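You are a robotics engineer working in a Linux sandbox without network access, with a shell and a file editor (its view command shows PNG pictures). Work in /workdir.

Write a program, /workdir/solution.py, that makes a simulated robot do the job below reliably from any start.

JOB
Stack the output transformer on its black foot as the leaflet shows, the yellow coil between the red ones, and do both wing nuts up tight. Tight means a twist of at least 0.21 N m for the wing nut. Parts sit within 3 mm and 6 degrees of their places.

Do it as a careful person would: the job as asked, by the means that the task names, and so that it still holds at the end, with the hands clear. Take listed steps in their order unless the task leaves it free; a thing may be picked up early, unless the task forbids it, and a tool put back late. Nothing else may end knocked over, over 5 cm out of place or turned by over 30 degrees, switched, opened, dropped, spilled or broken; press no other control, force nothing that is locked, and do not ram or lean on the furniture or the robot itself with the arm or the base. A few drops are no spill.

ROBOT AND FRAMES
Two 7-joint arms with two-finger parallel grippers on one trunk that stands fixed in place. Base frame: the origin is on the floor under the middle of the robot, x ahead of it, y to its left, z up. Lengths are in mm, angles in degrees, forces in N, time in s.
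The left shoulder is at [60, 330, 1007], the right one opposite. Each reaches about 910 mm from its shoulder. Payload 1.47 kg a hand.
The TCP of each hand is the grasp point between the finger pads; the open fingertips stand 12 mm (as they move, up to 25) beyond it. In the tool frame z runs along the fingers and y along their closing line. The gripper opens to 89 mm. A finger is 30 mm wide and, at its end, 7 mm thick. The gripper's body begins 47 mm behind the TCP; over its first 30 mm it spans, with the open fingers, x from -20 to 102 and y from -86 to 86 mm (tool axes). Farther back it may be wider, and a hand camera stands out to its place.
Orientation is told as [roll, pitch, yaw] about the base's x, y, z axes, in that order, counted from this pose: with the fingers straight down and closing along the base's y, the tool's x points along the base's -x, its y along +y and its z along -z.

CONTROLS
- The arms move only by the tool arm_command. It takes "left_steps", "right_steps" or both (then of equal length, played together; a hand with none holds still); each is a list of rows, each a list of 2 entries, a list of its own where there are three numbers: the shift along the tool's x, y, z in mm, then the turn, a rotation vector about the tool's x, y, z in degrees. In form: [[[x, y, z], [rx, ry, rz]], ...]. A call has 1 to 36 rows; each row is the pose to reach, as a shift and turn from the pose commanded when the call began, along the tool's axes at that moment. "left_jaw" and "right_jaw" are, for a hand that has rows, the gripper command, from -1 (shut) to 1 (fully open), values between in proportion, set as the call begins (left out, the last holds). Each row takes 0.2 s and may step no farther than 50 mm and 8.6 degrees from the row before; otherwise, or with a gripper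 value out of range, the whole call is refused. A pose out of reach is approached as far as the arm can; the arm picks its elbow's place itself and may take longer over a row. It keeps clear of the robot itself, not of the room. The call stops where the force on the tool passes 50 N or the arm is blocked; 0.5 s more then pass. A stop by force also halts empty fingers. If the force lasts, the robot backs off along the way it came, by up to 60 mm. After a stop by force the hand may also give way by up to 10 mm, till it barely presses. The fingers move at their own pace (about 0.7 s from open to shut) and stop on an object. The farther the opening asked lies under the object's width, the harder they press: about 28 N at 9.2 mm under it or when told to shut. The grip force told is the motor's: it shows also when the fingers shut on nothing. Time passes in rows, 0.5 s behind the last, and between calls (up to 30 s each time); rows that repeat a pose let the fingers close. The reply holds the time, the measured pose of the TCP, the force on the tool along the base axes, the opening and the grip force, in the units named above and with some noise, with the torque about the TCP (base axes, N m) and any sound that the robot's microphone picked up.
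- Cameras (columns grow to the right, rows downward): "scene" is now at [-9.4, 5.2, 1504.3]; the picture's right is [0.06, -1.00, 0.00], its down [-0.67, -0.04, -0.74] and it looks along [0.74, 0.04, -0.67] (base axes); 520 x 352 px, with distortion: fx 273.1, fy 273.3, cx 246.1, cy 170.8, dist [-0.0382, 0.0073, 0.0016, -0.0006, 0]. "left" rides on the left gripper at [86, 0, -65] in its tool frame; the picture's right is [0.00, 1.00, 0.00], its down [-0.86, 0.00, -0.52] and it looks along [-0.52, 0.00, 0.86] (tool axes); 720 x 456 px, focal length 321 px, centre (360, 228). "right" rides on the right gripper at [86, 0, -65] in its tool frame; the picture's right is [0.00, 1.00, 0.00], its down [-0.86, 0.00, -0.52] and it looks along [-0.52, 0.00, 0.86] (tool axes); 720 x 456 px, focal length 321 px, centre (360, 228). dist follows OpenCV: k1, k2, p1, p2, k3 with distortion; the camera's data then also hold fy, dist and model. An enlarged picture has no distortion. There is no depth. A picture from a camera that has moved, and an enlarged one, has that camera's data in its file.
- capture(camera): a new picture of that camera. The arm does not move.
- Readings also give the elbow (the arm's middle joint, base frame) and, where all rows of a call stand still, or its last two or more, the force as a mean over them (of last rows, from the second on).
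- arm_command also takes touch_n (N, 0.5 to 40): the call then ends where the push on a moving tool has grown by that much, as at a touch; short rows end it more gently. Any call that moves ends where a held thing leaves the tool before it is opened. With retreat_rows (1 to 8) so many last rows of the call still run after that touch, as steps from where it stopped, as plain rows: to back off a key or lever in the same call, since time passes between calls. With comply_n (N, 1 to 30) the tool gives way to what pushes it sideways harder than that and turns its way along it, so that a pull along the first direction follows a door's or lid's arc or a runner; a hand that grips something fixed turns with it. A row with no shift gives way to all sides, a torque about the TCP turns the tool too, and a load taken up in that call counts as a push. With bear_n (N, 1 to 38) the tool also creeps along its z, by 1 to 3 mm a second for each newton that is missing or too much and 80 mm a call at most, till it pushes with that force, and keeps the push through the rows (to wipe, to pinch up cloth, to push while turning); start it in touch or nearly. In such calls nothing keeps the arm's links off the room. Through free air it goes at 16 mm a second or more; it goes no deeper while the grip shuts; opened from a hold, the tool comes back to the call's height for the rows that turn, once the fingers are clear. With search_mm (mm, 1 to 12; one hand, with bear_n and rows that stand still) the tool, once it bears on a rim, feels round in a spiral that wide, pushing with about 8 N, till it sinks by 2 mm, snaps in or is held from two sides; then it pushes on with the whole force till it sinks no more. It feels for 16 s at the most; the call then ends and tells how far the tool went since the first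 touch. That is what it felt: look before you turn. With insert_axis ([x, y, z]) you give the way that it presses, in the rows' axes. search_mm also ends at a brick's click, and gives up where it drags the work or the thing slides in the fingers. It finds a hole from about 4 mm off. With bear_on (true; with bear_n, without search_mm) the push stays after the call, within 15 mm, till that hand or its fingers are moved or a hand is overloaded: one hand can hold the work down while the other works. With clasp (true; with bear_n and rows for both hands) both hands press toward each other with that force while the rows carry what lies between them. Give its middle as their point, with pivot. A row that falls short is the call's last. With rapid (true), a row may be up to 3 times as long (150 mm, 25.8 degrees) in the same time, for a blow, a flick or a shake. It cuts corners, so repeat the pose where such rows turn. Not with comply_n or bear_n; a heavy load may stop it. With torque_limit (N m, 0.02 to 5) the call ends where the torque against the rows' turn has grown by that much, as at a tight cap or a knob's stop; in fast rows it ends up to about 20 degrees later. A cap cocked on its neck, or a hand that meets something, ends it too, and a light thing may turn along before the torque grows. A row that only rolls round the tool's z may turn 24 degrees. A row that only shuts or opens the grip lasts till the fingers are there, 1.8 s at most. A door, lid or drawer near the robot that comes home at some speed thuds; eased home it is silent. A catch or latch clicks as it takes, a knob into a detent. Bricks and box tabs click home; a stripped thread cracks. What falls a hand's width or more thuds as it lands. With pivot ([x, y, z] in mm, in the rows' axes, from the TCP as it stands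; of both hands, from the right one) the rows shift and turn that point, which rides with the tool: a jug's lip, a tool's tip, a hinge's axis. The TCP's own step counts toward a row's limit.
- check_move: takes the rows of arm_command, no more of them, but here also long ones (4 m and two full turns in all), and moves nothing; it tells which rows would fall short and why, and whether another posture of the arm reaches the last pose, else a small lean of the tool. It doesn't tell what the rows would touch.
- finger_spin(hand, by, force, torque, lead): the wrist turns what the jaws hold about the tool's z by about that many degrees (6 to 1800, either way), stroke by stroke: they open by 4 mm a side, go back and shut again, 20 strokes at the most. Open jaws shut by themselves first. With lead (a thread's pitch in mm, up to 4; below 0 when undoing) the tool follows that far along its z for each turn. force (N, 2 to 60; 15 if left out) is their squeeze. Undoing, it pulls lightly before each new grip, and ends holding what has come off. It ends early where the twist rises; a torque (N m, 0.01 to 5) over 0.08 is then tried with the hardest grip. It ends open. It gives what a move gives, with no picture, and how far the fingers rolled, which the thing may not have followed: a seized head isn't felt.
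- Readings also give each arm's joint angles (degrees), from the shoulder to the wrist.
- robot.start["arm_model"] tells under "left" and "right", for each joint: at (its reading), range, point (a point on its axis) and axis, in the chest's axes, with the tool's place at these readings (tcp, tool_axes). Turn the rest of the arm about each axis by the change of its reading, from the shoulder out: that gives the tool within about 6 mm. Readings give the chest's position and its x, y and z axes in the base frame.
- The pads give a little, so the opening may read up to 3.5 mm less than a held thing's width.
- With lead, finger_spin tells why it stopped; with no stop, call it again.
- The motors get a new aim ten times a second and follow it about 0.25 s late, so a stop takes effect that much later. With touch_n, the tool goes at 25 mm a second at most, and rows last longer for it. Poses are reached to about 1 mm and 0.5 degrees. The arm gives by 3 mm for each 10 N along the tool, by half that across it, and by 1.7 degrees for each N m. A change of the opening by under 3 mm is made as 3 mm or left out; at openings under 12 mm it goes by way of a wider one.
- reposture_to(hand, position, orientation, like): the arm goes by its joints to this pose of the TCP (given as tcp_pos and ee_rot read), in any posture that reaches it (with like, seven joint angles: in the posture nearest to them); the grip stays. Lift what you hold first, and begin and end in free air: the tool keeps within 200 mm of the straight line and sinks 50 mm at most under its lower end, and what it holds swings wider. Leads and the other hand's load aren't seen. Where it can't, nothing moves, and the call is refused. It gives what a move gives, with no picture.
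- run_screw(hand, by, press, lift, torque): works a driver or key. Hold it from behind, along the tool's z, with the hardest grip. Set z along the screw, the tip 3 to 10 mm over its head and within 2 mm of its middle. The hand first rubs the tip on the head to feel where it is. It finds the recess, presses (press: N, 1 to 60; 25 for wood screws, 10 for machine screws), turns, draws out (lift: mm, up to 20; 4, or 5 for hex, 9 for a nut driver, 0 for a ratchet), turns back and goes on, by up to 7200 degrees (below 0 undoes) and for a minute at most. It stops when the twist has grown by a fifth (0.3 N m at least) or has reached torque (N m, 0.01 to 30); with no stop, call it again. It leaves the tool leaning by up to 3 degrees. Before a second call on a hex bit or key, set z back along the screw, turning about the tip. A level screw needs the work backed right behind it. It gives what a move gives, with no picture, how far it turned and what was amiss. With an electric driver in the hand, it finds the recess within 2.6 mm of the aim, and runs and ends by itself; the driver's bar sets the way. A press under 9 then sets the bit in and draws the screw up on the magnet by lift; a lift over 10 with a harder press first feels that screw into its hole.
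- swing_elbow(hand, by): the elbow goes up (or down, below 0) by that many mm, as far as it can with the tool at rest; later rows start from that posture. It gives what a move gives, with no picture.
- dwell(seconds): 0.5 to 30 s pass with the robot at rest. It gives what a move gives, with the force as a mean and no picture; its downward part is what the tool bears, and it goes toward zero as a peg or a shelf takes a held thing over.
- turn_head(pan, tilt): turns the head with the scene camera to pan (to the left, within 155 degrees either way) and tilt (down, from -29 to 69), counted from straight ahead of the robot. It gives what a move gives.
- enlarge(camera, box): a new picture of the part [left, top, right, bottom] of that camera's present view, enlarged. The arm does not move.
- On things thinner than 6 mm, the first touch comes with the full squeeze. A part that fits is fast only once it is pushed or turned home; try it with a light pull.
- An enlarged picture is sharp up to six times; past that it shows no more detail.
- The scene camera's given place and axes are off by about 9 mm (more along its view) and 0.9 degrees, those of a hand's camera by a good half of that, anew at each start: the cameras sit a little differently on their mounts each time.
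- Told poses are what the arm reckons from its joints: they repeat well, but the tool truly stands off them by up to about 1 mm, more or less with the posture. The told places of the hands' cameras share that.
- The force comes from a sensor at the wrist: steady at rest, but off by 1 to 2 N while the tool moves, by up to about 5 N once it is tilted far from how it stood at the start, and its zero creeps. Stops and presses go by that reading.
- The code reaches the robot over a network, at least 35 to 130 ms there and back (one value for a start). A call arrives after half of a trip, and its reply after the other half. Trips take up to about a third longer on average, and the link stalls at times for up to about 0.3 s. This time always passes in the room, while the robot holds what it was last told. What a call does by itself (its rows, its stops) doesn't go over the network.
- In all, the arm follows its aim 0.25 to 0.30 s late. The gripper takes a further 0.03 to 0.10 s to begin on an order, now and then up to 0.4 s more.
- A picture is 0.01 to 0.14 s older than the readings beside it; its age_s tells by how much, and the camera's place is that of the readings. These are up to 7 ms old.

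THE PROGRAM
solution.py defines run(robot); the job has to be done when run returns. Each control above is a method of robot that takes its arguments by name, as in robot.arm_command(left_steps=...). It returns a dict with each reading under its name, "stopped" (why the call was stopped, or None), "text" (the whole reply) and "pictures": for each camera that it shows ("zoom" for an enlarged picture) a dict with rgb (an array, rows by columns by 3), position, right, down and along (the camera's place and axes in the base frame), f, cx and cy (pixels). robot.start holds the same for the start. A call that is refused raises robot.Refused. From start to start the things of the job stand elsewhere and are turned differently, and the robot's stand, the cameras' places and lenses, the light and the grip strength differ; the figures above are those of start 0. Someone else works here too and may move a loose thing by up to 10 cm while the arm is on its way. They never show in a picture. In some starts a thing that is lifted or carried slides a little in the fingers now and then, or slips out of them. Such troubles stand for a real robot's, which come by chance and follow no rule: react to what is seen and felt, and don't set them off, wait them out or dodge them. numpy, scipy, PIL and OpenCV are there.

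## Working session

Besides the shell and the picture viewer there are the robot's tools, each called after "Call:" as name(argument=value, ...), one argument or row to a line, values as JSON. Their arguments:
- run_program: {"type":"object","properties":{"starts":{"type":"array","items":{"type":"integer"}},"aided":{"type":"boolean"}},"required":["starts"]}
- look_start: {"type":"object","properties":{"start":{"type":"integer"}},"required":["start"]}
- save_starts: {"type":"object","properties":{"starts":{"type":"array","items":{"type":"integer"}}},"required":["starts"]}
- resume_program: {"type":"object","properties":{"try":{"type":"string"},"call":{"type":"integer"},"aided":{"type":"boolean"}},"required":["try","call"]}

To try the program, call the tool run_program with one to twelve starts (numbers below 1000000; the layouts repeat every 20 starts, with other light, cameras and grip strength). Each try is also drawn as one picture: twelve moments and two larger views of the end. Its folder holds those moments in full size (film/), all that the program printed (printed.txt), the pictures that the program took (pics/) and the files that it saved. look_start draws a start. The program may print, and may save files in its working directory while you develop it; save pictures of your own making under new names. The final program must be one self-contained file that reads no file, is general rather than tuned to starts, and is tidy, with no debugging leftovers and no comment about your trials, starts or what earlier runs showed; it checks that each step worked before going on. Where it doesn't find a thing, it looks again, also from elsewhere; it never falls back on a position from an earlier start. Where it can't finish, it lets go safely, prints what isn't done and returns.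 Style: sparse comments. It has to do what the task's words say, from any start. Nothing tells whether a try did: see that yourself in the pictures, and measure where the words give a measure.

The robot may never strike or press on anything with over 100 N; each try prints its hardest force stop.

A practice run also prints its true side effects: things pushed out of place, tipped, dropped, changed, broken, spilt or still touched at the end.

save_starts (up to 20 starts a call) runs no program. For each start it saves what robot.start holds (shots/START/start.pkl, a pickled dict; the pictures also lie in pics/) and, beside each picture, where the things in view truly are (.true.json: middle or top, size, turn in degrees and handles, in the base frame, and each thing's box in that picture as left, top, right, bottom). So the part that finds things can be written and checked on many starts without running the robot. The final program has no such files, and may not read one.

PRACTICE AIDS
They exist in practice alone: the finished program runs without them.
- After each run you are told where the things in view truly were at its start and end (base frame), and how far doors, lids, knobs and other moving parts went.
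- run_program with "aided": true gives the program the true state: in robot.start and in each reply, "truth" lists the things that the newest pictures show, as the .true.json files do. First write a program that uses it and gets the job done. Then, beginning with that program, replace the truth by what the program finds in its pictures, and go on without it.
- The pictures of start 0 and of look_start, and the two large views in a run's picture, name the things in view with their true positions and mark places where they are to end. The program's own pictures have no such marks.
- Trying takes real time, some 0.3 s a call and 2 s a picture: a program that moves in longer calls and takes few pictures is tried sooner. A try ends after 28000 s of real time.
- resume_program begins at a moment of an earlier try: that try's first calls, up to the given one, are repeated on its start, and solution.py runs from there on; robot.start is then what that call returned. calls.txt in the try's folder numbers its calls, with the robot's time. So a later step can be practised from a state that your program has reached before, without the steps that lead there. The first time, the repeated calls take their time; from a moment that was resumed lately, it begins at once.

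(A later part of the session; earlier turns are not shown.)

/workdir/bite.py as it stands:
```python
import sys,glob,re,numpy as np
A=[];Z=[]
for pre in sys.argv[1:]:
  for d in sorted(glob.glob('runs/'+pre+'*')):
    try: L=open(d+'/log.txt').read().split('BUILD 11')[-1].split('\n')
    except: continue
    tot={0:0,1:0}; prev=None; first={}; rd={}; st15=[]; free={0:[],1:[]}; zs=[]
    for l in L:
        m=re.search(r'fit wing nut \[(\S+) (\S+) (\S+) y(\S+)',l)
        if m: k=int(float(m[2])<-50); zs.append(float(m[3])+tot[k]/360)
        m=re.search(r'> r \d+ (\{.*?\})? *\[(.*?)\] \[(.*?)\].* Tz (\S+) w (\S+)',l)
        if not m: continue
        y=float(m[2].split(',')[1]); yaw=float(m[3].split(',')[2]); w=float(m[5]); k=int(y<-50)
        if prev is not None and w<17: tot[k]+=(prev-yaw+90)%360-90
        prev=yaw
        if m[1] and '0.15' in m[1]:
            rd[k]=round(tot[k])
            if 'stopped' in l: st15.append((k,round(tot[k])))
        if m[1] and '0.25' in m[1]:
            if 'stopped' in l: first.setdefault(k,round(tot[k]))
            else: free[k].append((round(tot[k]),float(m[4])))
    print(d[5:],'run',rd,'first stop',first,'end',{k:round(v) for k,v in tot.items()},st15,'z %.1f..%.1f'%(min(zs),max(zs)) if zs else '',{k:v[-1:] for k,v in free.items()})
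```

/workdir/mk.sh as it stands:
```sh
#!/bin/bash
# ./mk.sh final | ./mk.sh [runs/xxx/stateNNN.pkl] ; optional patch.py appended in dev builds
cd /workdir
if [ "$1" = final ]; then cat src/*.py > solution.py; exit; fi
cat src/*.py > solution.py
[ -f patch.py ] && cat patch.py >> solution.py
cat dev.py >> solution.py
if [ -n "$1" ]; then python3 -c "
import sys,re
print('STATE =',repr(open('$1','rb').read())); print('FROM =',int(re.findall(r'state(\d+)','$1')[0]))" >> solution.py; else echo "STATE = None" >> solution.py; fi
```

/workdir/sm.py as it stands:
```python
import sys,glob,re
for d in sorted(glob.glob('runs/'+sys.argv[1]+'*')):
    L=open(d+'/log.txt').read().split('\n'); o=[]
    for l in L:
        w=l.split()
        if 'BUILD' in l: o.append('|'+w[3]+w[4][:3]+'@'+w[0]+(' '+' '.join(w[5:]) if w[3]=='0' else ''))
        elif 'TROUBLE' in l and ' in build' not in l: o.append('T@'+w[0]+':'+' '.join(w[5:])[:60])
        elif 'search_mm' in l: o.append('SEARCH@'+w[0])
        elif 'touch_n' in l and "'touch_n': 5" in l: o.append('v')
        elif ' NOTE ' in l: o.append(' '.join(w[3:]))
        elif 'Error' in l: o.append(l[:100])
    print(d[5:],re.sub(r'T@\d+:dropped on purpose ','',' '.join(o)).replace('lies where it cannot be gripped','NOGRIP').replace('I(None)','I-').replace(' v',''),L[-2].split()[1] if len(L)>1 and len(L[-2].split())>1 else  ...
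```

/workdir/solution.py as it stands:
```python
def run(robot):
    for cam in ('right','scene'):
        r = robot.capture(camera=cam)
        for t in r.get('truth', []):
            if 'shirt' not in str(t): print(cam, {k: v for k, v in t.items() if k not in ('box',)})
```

```bash
cd /workdir && cp patch.py patch_side.py && printf '\n\nPart.travel = 0.0\n' > patch.py && ./mk.sh runs/028_start50/state170.pkl
```

```text
(no output)
```

Call:
resume_program(
  try="runs/028_start50",
  call=170,
)

```text
start 50: the program ran to its end; ended at 856 s after 333 calls; force stops 0; side effects: none; picture: runs/046_start50/film.png
truly, at the start (base frame, mm): three-legged iron core middle [756.0, 170.0, 782.0], turned -90.0 degrees; red coil middle [706.0, 305.0, 763.0], turned -90.0 degrees; yellow coil middle [788.0, 305.0, 763.0], turned -90.0 degrees; red coil middle [624.0, 305.0, 763.0], turned -90.0 degrees; iron bar middle [656.0, 170.0, 771.0], turned -90.0 degrees; steel clamp channel middle [711.0, -260.0, 768.0], turned -90.0 degrees; terminal strip middle [781.0, -260.0, 770.0], turned -90.0 degrees; white collar middle [641.0, -230.0, 764.0], turned -90.0 degrees; white collar middle [641.0, -290.0, 764.0], turned -90.0 degrees; wing nut middle [691.0, -410.0, 766.0], turned -20.0 degrees; wing nut middle [771.0, -410.0, 766.0], turned 10.0 degrees; transformer foot middle [696.0, -50.0, 808.0], turned -90.0 degrees; transformer board middle [686.0, -50.0, 758.0], turned -90.0 degrees
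truly, at the end (base frame, mm): three-legged iron core middle [696.0, -51.0, 786.0], turned -91.0 degrees; red coil middle [696.0, -52.0, 804.0], turned -90.0 degrees; yellow coil middle [696.0, -52.0, 792.0], turned -90.0 degrees; red coil middle [695.0, -51.0, 780.0], turned -90.0 degrees; iron bar middle [697.0, -51.0, 818.0], turned -90.0 degrees; steel clamp channel middle [697.0, -51.0, 821.0], turned -91.0 degrees; terminal strip middle [697.0, -50.0, 846.0], turned -91.0 degrees; white collar middle [697.0, 3.0, 834.0], turned -60.0 degrees; white collar middle [696.0, -105.0, 834.0], turned -86.0 degrees; wing nut middle [695.0, -105.0, 854.0], turned -64.0 degrees; teal t-shirt middle [684.0, 491.0, 789.0], its own corners (two of the hem, then the upper outer ends) [[692.0, 398.0, 748.0], [665.0, 502.0, 747.0], [813.0, 411.0, 757.0], [624.0, 422.0, 746.0]], the middle of its top edge [716.0, 602.0, 750.0], 12% lying open; folded teal t-shirt middle [707.0, -633.0, 774.0], turned -89.0 degrees; folded teal t-shirt middle [713.0, -628.0, 754.0], turned -91.0 degrees; transformer foot middle [696.0, -51.0, 808.0], turned -91.0 degrees; transformer board middle [686.0, -50.0, 758.0], turned -90.0 degrees
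```

```bash
cd /workdir && python3 sm.py 046 | cut -c1-400; python3 bite.py 046; grep -A400 "BUILD 11" runs/046_start50/log.txt | grep "stopped\|pinch\|bear_n\|0\.9}\|NOTE\|TROUBLE" | cut -c1-190
```

```text
046_start50 |9win@170 |10win@185 I- I- I(0.89,0) T@212:stopped in row 15 (right hand): the held thing left the tool I(0.90,0) |11up@237 R R R t t t t T T T 856s
046_start50 run {1: 2795, 0: 2075} first stop {1: 2964, 0: 2242} end {0: 2290, 1: 3047} [(1, 1897)] z 851.9..853.8 {0: [(2215, 0.12)], 1: [(2935, 0.12)]}
283 520s    > r 8 {'torque_limit': 0.15} [696.6, -104.9, 873.8] [-0.1, -0.1, 113.9] F [-0.1, -0.7, 0.5] Tz -0.17 w 12.9 stopped in row 8 (right hand): the torque grew by the amount asked; th
284 522s   NOTE R
291 532s    > r 17 {'torque_limit': 0.9} [696.5, -105.3, 873.6] [0.0, 0.0, -94.5] F [-0.6, -1.6, 0.2] Tz -0.01 w 12.9 
299 550s    > r 17 {'torque_limit': 0.9} [696.0, -105.1, 873.5] [0.1, -0.5, -156.8] F [-4.7, -2.7, -0.1] Tz -0.01 w 13.7 
302 556s   pinch [697.5 -49.9 862.0 y-90.2 t0.0] [34.  14.   8.6]
306 565s    > r 21 {'bear_n': 4} [697.4, -50.1, 861.8] [0.1, -0.1, -90.3] F [-1.4, -1.5, 4.2] Tz 0.0 w 34.0 
324 592s   NOTE R
376 682s   NOTE R
384 701s   NOTE t
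392 721s   NOTE t
399 734s    > r 35 {'torque_limit': 0.25} [696.6, -105.5, 874.1] [0.0, 0.1, -37.7] F [0.4, -0.7, -0.4] Tz -0.01 w 12.9 stopped in row 8 (right hand): the torque grew by the amount asked; the
420 755s   NOTE t
427 769s    > r 33 {'torque_limit': 0.25} [695.1, 2.8, 873.9] [-1.5, 2.0, 166.9] F [0.7, -0.4, -0.5] Tz -0.07 w 12.9 stopped in row 8 (right hand): the torque grew by the amount asked; the c
448 790s   NOTE t
455 803s    > r 35 {'torque_limit': 0.25} [696.3, -105.2, 873.4] [0.0, -0.1, -61.4] F [-0.2, -1.7, -0.3] Tz -0.15 w 13.3 stopped in row 7 (right hand): the torque grew by the amount asked; t
472 820s   NOTE T
479 830s    > r 35 {'torque_limit': 0.25} [695.5, 3.3, 873.5] [2.0, -1.1, -36.1] F [1.2, -0.8, -0.5] Tz -0.14 w 12.9 stopped in row 7 (right hand): the torque grew by the amount asked; the c
487 837s   NOTE T
494 846s    > r 35 {'torque_limit': 0.25} [696.1, -105.1, 873.8] [-0.1, -0.4, -77.9] F [0.1, -1.3, -0.3] Tz -0.13 w 12.9 stopped in row 7 (right hand): the torque grew by the amount asked; t
501 853s   NOTE T
```

```bash
cd /workdir && rm patch.py && cat > zs.py <<'E'
import glob,cv2,numpy as np,sys
z=sorted(glob.glob(sys.argv[1]+'/pics/*.png'))
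a,b=int(sys.argv[2]),int(sys.argv[3])
ims=[]
for f in z:
    n=int(f.split('/')[-1][:3])
    if a<=n<=b:
        im=cv2.resize(cv2.imread(f),(192,122),interpolation=cv2.INTER_AREA); cv2.putText(im,str(n),(4,14),0,0.5,(0,0,255),2); ims.append(im)
while len(ims)%9: ims.append(ims[0]*0)
cv2.imwrite('pics/m.png',np.vstack([np.hstack(ims[i:i+9]) for i in range(0,len(ims),9)]))
E
python3 zs.py runs/040_start70 5 560; for d in runs/040_start*; do echo -n "$d "; ls $d/pics/*.png | wc -l; done
```

```text
runs/040_start59 57
runs/040_start60 73
runs/040_start61 72
runs/040_start62 90
runs/040_start63 73
runs/040_start64 66
runs/040_start65 98
runs/040_start66 70
runs/040_start67 58
runs/040_start68 81
runs/040_start69 64
runs/040_start70 119
```

View /workdir/pics/m.png

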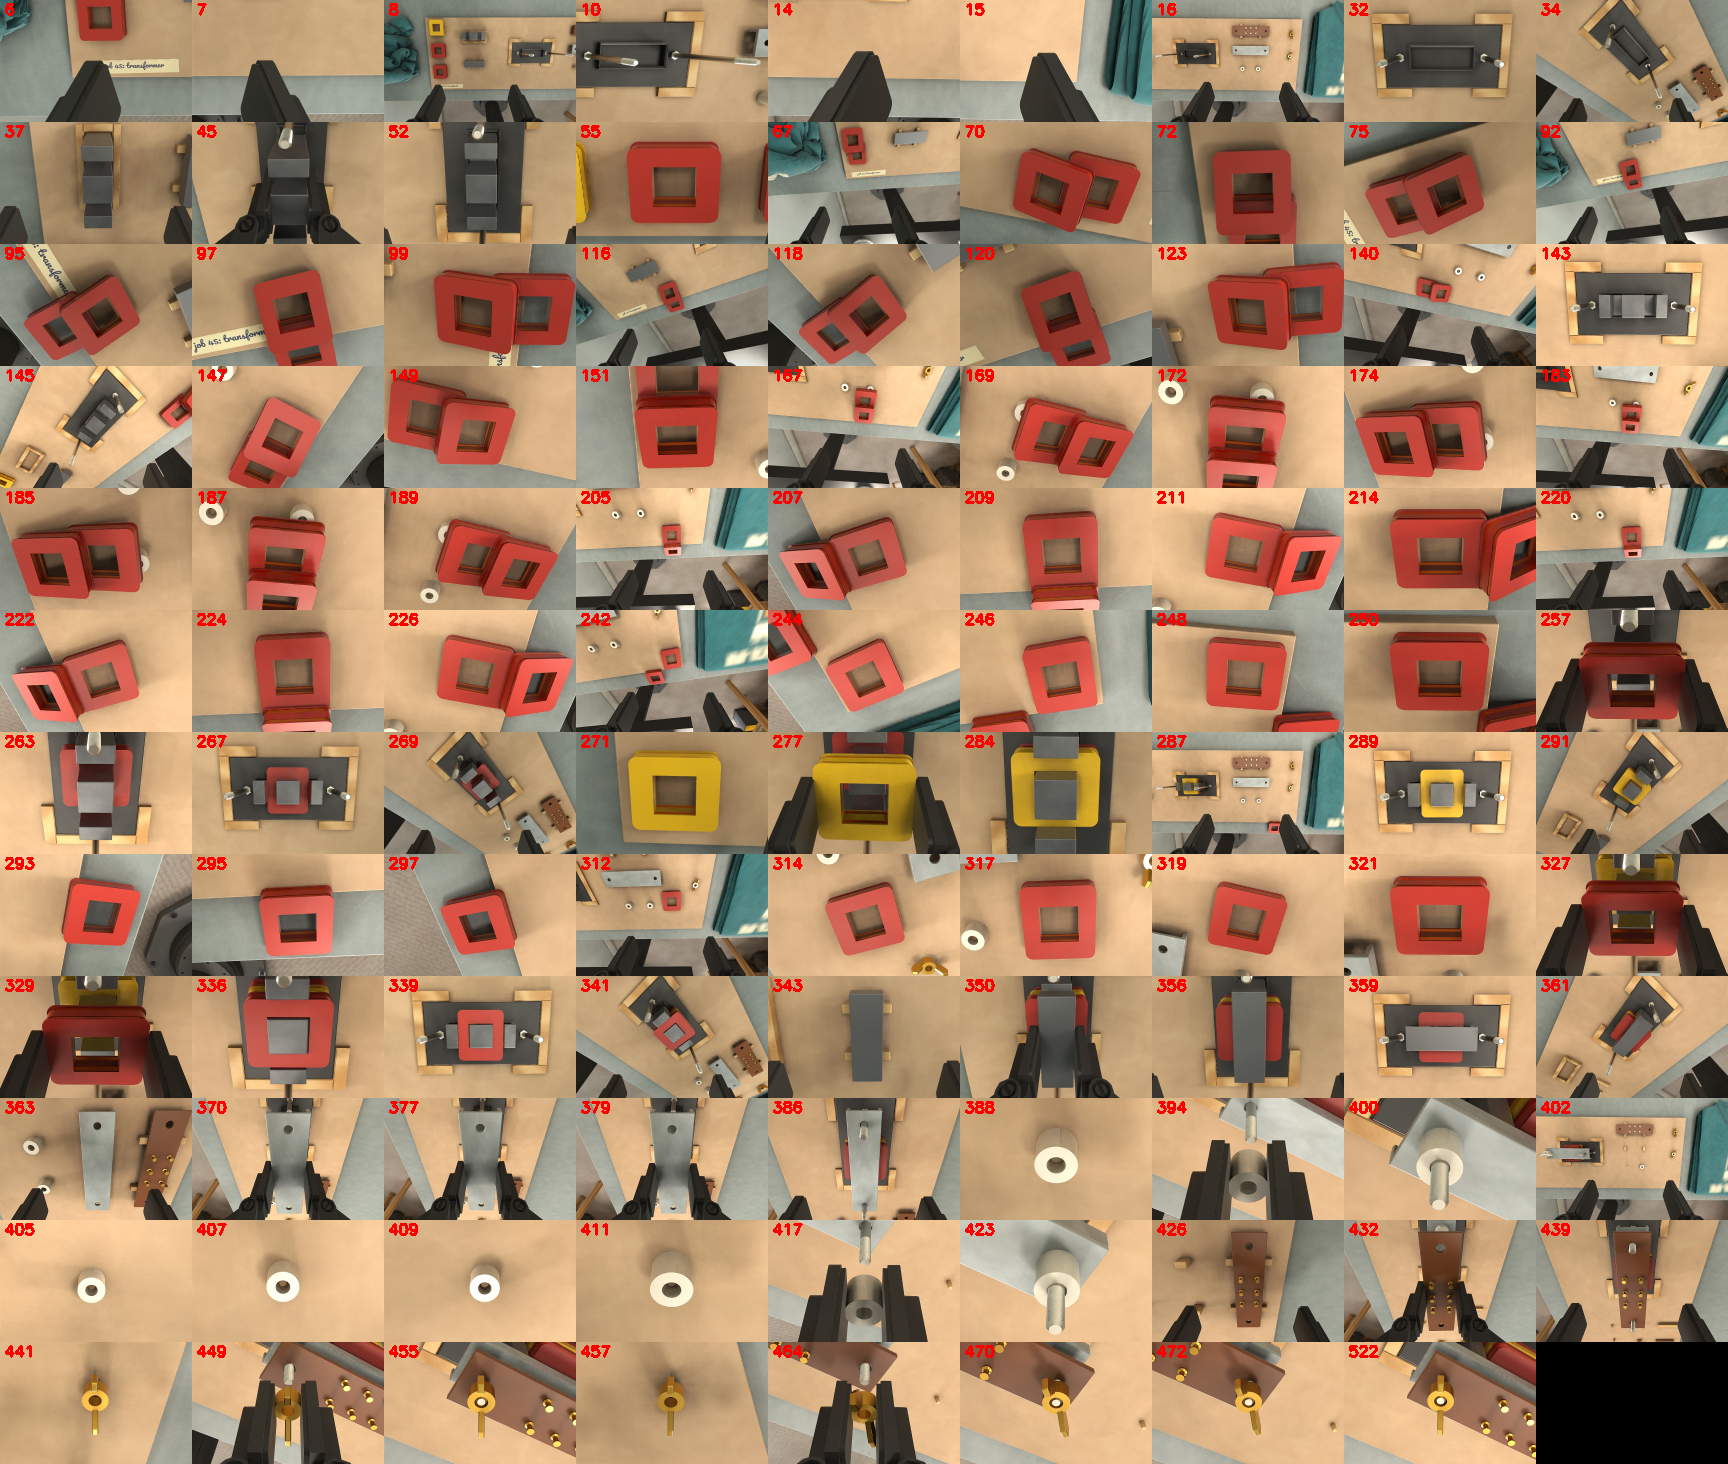

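```bash
cd /workdir && wc -l src/*.py
```

```text
  170 src/1_geo.py
  169 src/2_parts.py
  355 src/3_see.py
  197 src/4_hand.py
  301 src/5_bench.py
  496 src/6_job.py
 1688 total
```

```bash
cd /workdir && cat src/5_bench.py
```

```text
# ---------------------------------------------------------------- the bench

class Part(Body):
    """While in a hand, held is its pose in the tool's frame and across its width between the pads.
    travel is how far a nut has been screwed down."""

    def __init__(self, kind, T, share=0.0, inspected=False):
        super().__init__(kind.shape, T)
        self.kind, self.share, self.inspected = kind, share, inspected
        self.held, self.across, self.place, self.travel = None, None, None, 0.0

    @property
    def middle(self):
        return apply(self.T, (0, 0, self.kind.height / 2))

    def corners(self, margin):
        P = self.shape.marks[:, :3]
        return apply(self.T, list(product(*zip(P.min(0) - margin, P.max(0) + margin))))


class Place:
    """Where a part goes: x and z in its host's frame, and over what depth it is guided there."""

    def __init__(self, kind, x, z, depth=None, host=FOOT):
        self.kind, self.x, self.z, self.host = kind, x, z, host
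        self.over_studs = depth is None
        self.depth = STUD_TOP - z if self.over_studs else depth


BAR_Z = POCKET_Z + CORE.height
CHANNEL_Z = BAR_Z + BAR.height + 2.5 - CHANNEL.height
COLLAR_Z = CHANNEL_Z + CHANNEL.height
STRIP_Z = COLLAR_Z + COLLAR.height
NUT_Z = STRIP_Z + STRIP.height + 0.2
THREAD_Z = STUD_TOP - 9.0
FREE_RUN = THREAD_Z - NUT_Z - 0.5
PITCH, WINGS_FREE, TIGHT = 1.0, 40.0, 0.42
LEAFLET = [
    Place(CORE, 0, POCKET_Z, 10.7 - POCKET_Z),
    *[Place(kind, 0, 12.7 + 12.1 * i, 38.1 - 12.1 * i, CORE) for i, kind in enumerate((RED, YELLOW, RED))],
    Place(BAR, 0, BAR_Z, 0),
    Place(CHANNEL, 0, CHANNEL_Z),
    *[Place(COLLAR, x, COLLAR_Z) for x in (STUD_X, -STUD_X)],
    Place(STRIP, 0, STRIP_Z),
    *[Place(NUT, x, THREAD_Z) for x in (STUD_X, -STUD_X)],
]
LOOSE = (CORE, RED, YELLOW, BAR, CHANNEL, COLLAR, STRIP, NUT)
SURE = 0.55
LANE = 112.0


class Bench:
    """What is known of the board and the things on it, and how the hands look for more."""

    def __init__(self, robot):
        self.robot = robot
        self.hands = [Hand(robot, side) for side in ('left', 'right')]
        self.board = self.active = self.measured_by = None
        self.stack, self.loose, self.rests = [], [], []

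    @property
    def foot(self):
        return self.stack[0]

    @property
    def floor(self):
        return self.board[2, 3]

    @property
    def things(self):
        return self.stack + self.loose

    def host(self, place):
        return next(p for p in self.stack if p.kind is place.host)

    def seat(self, place):
        return self.host(place).T @ step(place.x, 0, place.z)

    def sits(self, part, place, within):
        off = apply(inv(self.seat(place)), part.T[:3, 3])
        off[2] = max(off[2], 0) if part.kind is NUT else off[2]
        askew = abs(wrap(yaw_of(part.T) - yaw_of(self.foot.T), 180)) * (not part.kind.small)
        return norm(off) < within and max(askew, tilt_of(part.T) / (1 + part.kind.small)) < 4

    def ground(self, point):
        """The height of what lies under a point: the board, or the table round it."""
        return self.floor - BOARD_THICK * (abs(apply(inv(self.board), point)[:2]) > BOARD_HALF).any()

    # ---- getting about

    def nearest(self, point):
        return min(self.hands, key=lambda hand: norm(hand.shoulder - point))

    def lookout(self, hand, along=0.0, ahead=0.0):
        T = self.board @ step(hand.sign * (200 + along), 25 - ahead, 240)
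        return pose(T[:3, 3], attitude(yaw_of(self.board) + 90, 22))

    def overhead(self, hand, point, roll, height):
        T = step(*point[:2], max(self.floor + STUD_TOP + 35, point[2] + height))
        return pose(T[:3, 3], attitude(hand.bearing(T) + 180 + roll))

    def park(self, hand):
        T = self.board @ step(hand.sign * 320, 120, 230)
        self.cross(hand, pose(T[:3, 3], attitude(hand.bearing(T) + 180 + hand.roll(hand.aim) / 2)))

    def cross(self, hand, goal, width=OPEN):
        """Takes an empty hand over the studs to the goal, with the other one out of its way."""
        if hand is not self.active:
            other, = [h for h in self.hands if h is not hand]
            if abs(apply(inv(self.board), other.aim[:3, 3])[0]) < 300:
                self.active = other
                self.park(other)
            self.active = hand
        high = self.floor + STUD_TOP + 50
        over = [at_height(T, high) for T in (hand.aim, goal) if T[2, 3] < high]
        if hand.aim[2, 3] < high and hand.width < width - 3:
            hand.go(over.pop(0))
        hand.go(*over, goal, width=width)

    # ---- the first look round

    def prepare(self):
        for hand in self.hands:
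            ready = hand.shoulder + (460, -80 * hand.sign, np.clip(hand.aim[2, 3] - hand.shoulder[2], 15, 95))
            way = np.linspace(hand.aim[:3, 3], ready, int(norm(ready - hand.aim[:3, 3]) / 45) + 2)
            hand.send([pose(p, hand.aim[:3, :3]) for p in way[1:]], OPEN)
        whole, self.board = find_board(self.robot.start['pictures']['scene'])
        for pan, tilt in ((0, 45), (25, 40), (-25, 40), (0, 30), (0, 58)):
            if whole < 0.93:
                self.robot.turn_head(pan=pan, tilt=tilt)
                seen = find_board(self.robot.capture(camera='scene')['pictures']['scene'])
                whole, self.board = max((whole, self.board), seen, key=lambda s: s[0])
        if self.board is None:
            raise Trouble('the board was not found')
        for hand in self.hands:
            hand.reposture(hand.ease(self.lookout(hand)))
            self.survey(hand)
        for hand in self.hands[::-1]:
            hand.floor = self.feel_board(hand)

    def survey(self, hand):
        for along, ahead in ((0, 0), (-60, 40), (40, -30), (-100, -30), (-20, 80)):
            hand.go(self.lookout(hand, along, ahead))
            if hand.finger_sights or hand.calibrate():
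                view = hand.shoot()
                if self.stack or self.find_foot(hand, view):
                    for kind in LOOSE:
                        self.gather(view, kind)
                    return
        raise Trouble('the foot was not found')

    def find_foot(self, hand, view):
        board = fit_board(view, self.board)
        for _, T in [] if board is None else spot(view, FOOT, board, 2):
            foot = Part(FOOT, T)
            fit_standing(view, FOOT, foot, (), 12, 3)
            if fit_standing(hand.zoom(foot.corners(5)), FOOT, foot, (), 6, 6) > 0.45:
                foot.T = facing(foot.T, yaw_of(board), 180)
                self.stack, self.board = [foot], at_height(board, foot.T[2, 3])
                return True
        return False

    def gather(self, view, kind):
        """Notes the upright loose parts of a kind that a picture shows."""
        for likeness, T in spot(view, kind, self.board):
            part = Part(kind, T)
            share = fit_standing(view, kind, part, self.stack, 5 if kind.small else 12, 3 * (kind.stand > 0))
            part.share = share + likeness / 2
            rivals = self.rivals(part)
            on_foot = (abs(apply(inv(self.foot.T), part.middle)[:2]) < FOOT.half).all()
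            core_top = kind is BAR and any(p.kind is CORE for p in rivals)
            if share > SURE and not (on_foot or core_top) and part.share > max([p.share for p in rivals] + [0.8]):
                self.note(part)

    def rivals(self, part):
        return [p for p in self.loose
                if norm((p.middle - part.middle)[:2]) < 0.8 * (min(p.kind.half) + min(part.kind.half))]

    def forget(self, *parts):
        self.loose = [p for p in self.loose if p not in parts]

    def note(self, part):
        self.forget(*self.rivals(part))
        self.loose.append(part)
        self.rests.append(part.points)

    # ---- measuring the foot

    def refit_foot(self, sights, sd, priors, others=()):
        foot, before = self.foot, self.foot.T
        share = refine(sights, {foot: (level(before), sd), **priors}, self.stack + list(others))
        for part in self.stack[1:]:
            part.T = foot.T @ inv(before) @ part.T
        return share

    def measure_stack(self, view, others=()):
        return self.refit_foot([(view, self.foot)], [0.5, 0.5, 0.25, 0.01, 0.01, 0.5], {}, others)

    def feel_board(self, hand):
        """The board's height as this arm reckons it."""
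        for x in (0, 60, -60):
            T = self.foot.T @ step(x, 128, 22 + tip_z(16))
            self.cross(hand, pose(T[:3, 3], attitude(yaw_of(T) + 90)), 16)
            touched = hand.lower(raised(hand.aim, -32), lambda left: left < 19)
            height = hand.tool[2, 3] - tip_z(hand.width) - 0.5
            hand.go(raised(hand.aim, 20))
            if touched and height < self.floor + 9:
                return height
        return self.floor

    def take_bearings(self, hand):
        """Each arm errs in its own way, so the one that is to work measures the foot for itself."""
        if hand is self.measured_by:
            return
        foot, views = Part(FOOT, at_height(self.foot.T, hand.floor)), []
        for y, height, yaw, lean in ((60, 110, 90, 15), (20, 50, 90 + 50 * hand.sign, 0)):
            self.cross(hand, pose(apply(foot.T, (0, y, STUD_TOP + height)), attitude(yaw_of(foot.T) + yaw, lean)))
            views.append(hand.zoom(foot.corners(10)))
        snap(views, foot, self.stack[1:], lattice(spread(8, 1), spread(8, 1), rz=spread(1, 1)), 1.0)
        before = [(body, body.T) for body in (*self.stack, hand.lens)]
        for part in self.stack[::-1]:
            part.T = foot.T @ inv(self.foot.T) @ part.T
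        sights = [(view, self.foot) for view in views]
        self.refit_foot(sights + hand.finger_sights, [2, 2, 0.7, 0.01, 0.01, 2], {hand.lens: LENS_PRIOR})
        if self.refit_foot(sights, [0.1, 0.1, 0.1, 0.01, 0.01, 0.1], {}) < 0.25:
            for body, T in before:
                body.T = T
            if len(self.stack) == 1:
                self.cross(hand, self.lookout(hand))
                self.find_foot(hand, hand.shoot())
            raise Trouble('the foot is not where it was')
        rise = self.foot.T[2, 3] - self.floor
        self.board, self.measured_by = raised(self.board, rise), hand
        for part in self.loose:
            part.T = raised(part.T, rise)

    # ---- looking for a part

    def possible(self, part):
        """A loose part is none of the stacked ones, and lies neither in them nor under the ground."""
        for other in self.stack:
            alike = np.allclose(other.kind.half, part.kind.half, atol=1)
            if alike and norm(other.middle - part.middle) < 7 or other.contains(part.points, -2):
                return False
        return part.points[:, 2].min() > self.ground(part.middle) - 4

    def inspect(self, kind, point):
        """Looks from three sides; gives the part that lies near the point in any attitude, if one does."""
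        hand, views = self.nearest(point), []
        self.take_bearings(hand)
        box = point + np.array(list(product((-1, 1), repeat=3))) * (22 + 0.7 * kind.half[0]) * (1, 1, 0.3)
        for roll in (-75, 0, 75)[::1 if hand.roll(hand.aim) < 0 else -1]:
            self.cross(hand, self.overhead(hand, point, roll, 75))
            views.append(hand.zoom(box))
        for share, T in fit_lying(views, kind, point, self.stack):
            part = Part(kind, T, share + 1, inspected=True)
            if share > 0.5 and self.possible(part) and colour_match(views, kind, T, self.stack) > 0.4:
                self.note(part)
                return part
        return None

    def search(self, kind, stations, near):
        """Inspects what has the kind's colour, the likeliest first, from one station after another."""
        seen = [p.middle for p in self.loose if p.kind is kind]
        for hand, station in stations:
            self.cross(hand, station)
            view, options = hand.shoot(), []
            eye = view.camera[:3, 3]
            for likeness, T in spot(view, kind, self.board):
                top = T[:3, 3] + UP * kind.height
                point = np.r_[top[:2], self.floor + kind.stand / 2 + min(kind.height, 36) / 2]
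                explained = any(p.hides(eye, [2 * top - eye], 3)[0] for p in self.things)
                options.append((norm((point - near)[:2]) / 400 + 0.4 * explained - likeness, point))
            for _, point in sorted(options, key=lambda o: o[0])[:3]:
                if all(norm((point - p)[:2]) > 12 for p in seen):
                    seen.append(point)
                    part = self.inspect(kind, point)
                    if part:
                        return part
        return None

    def find(self, place, near):
        """A part for the place: the one last seen near a point, else a known one, else any."""
        kind, part = place.kind, None
        if near is not None:
            seat = apply(self.seat(place), (0, 0, kind.height / 2))
            if norm((near - seat)[:2]) < 45:
                for point in seat, seat + UP * place.depth, np.r_[self.foot.T[:2, 3], seat[2]]:
                    part = part or self.inspect(kind, point)
            hand = self.nearest(near)
            part = part or self.search(kind, [(hand, self.overhead(hand, near, 0, 150))], near)
        part = part or max((p for p in self.loose if p.kind is kind), key=lambda p: p.share, default=None)
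        near = self.foot.middle if near is None else near
        hands = sorted(self.hands, key=lambda hand: hand is not self.nearest(near))
        shifts = (0, 0), (90, -70), (-90, 70), (90, 70), (-160, -70)
        part = part or self.search(kind, [(h, self.lookout(h, *s)) for s in shifts for h in hands], near)
        if part is None:
            raise Stuck(f'no {kind.name} was found')
        return part
```

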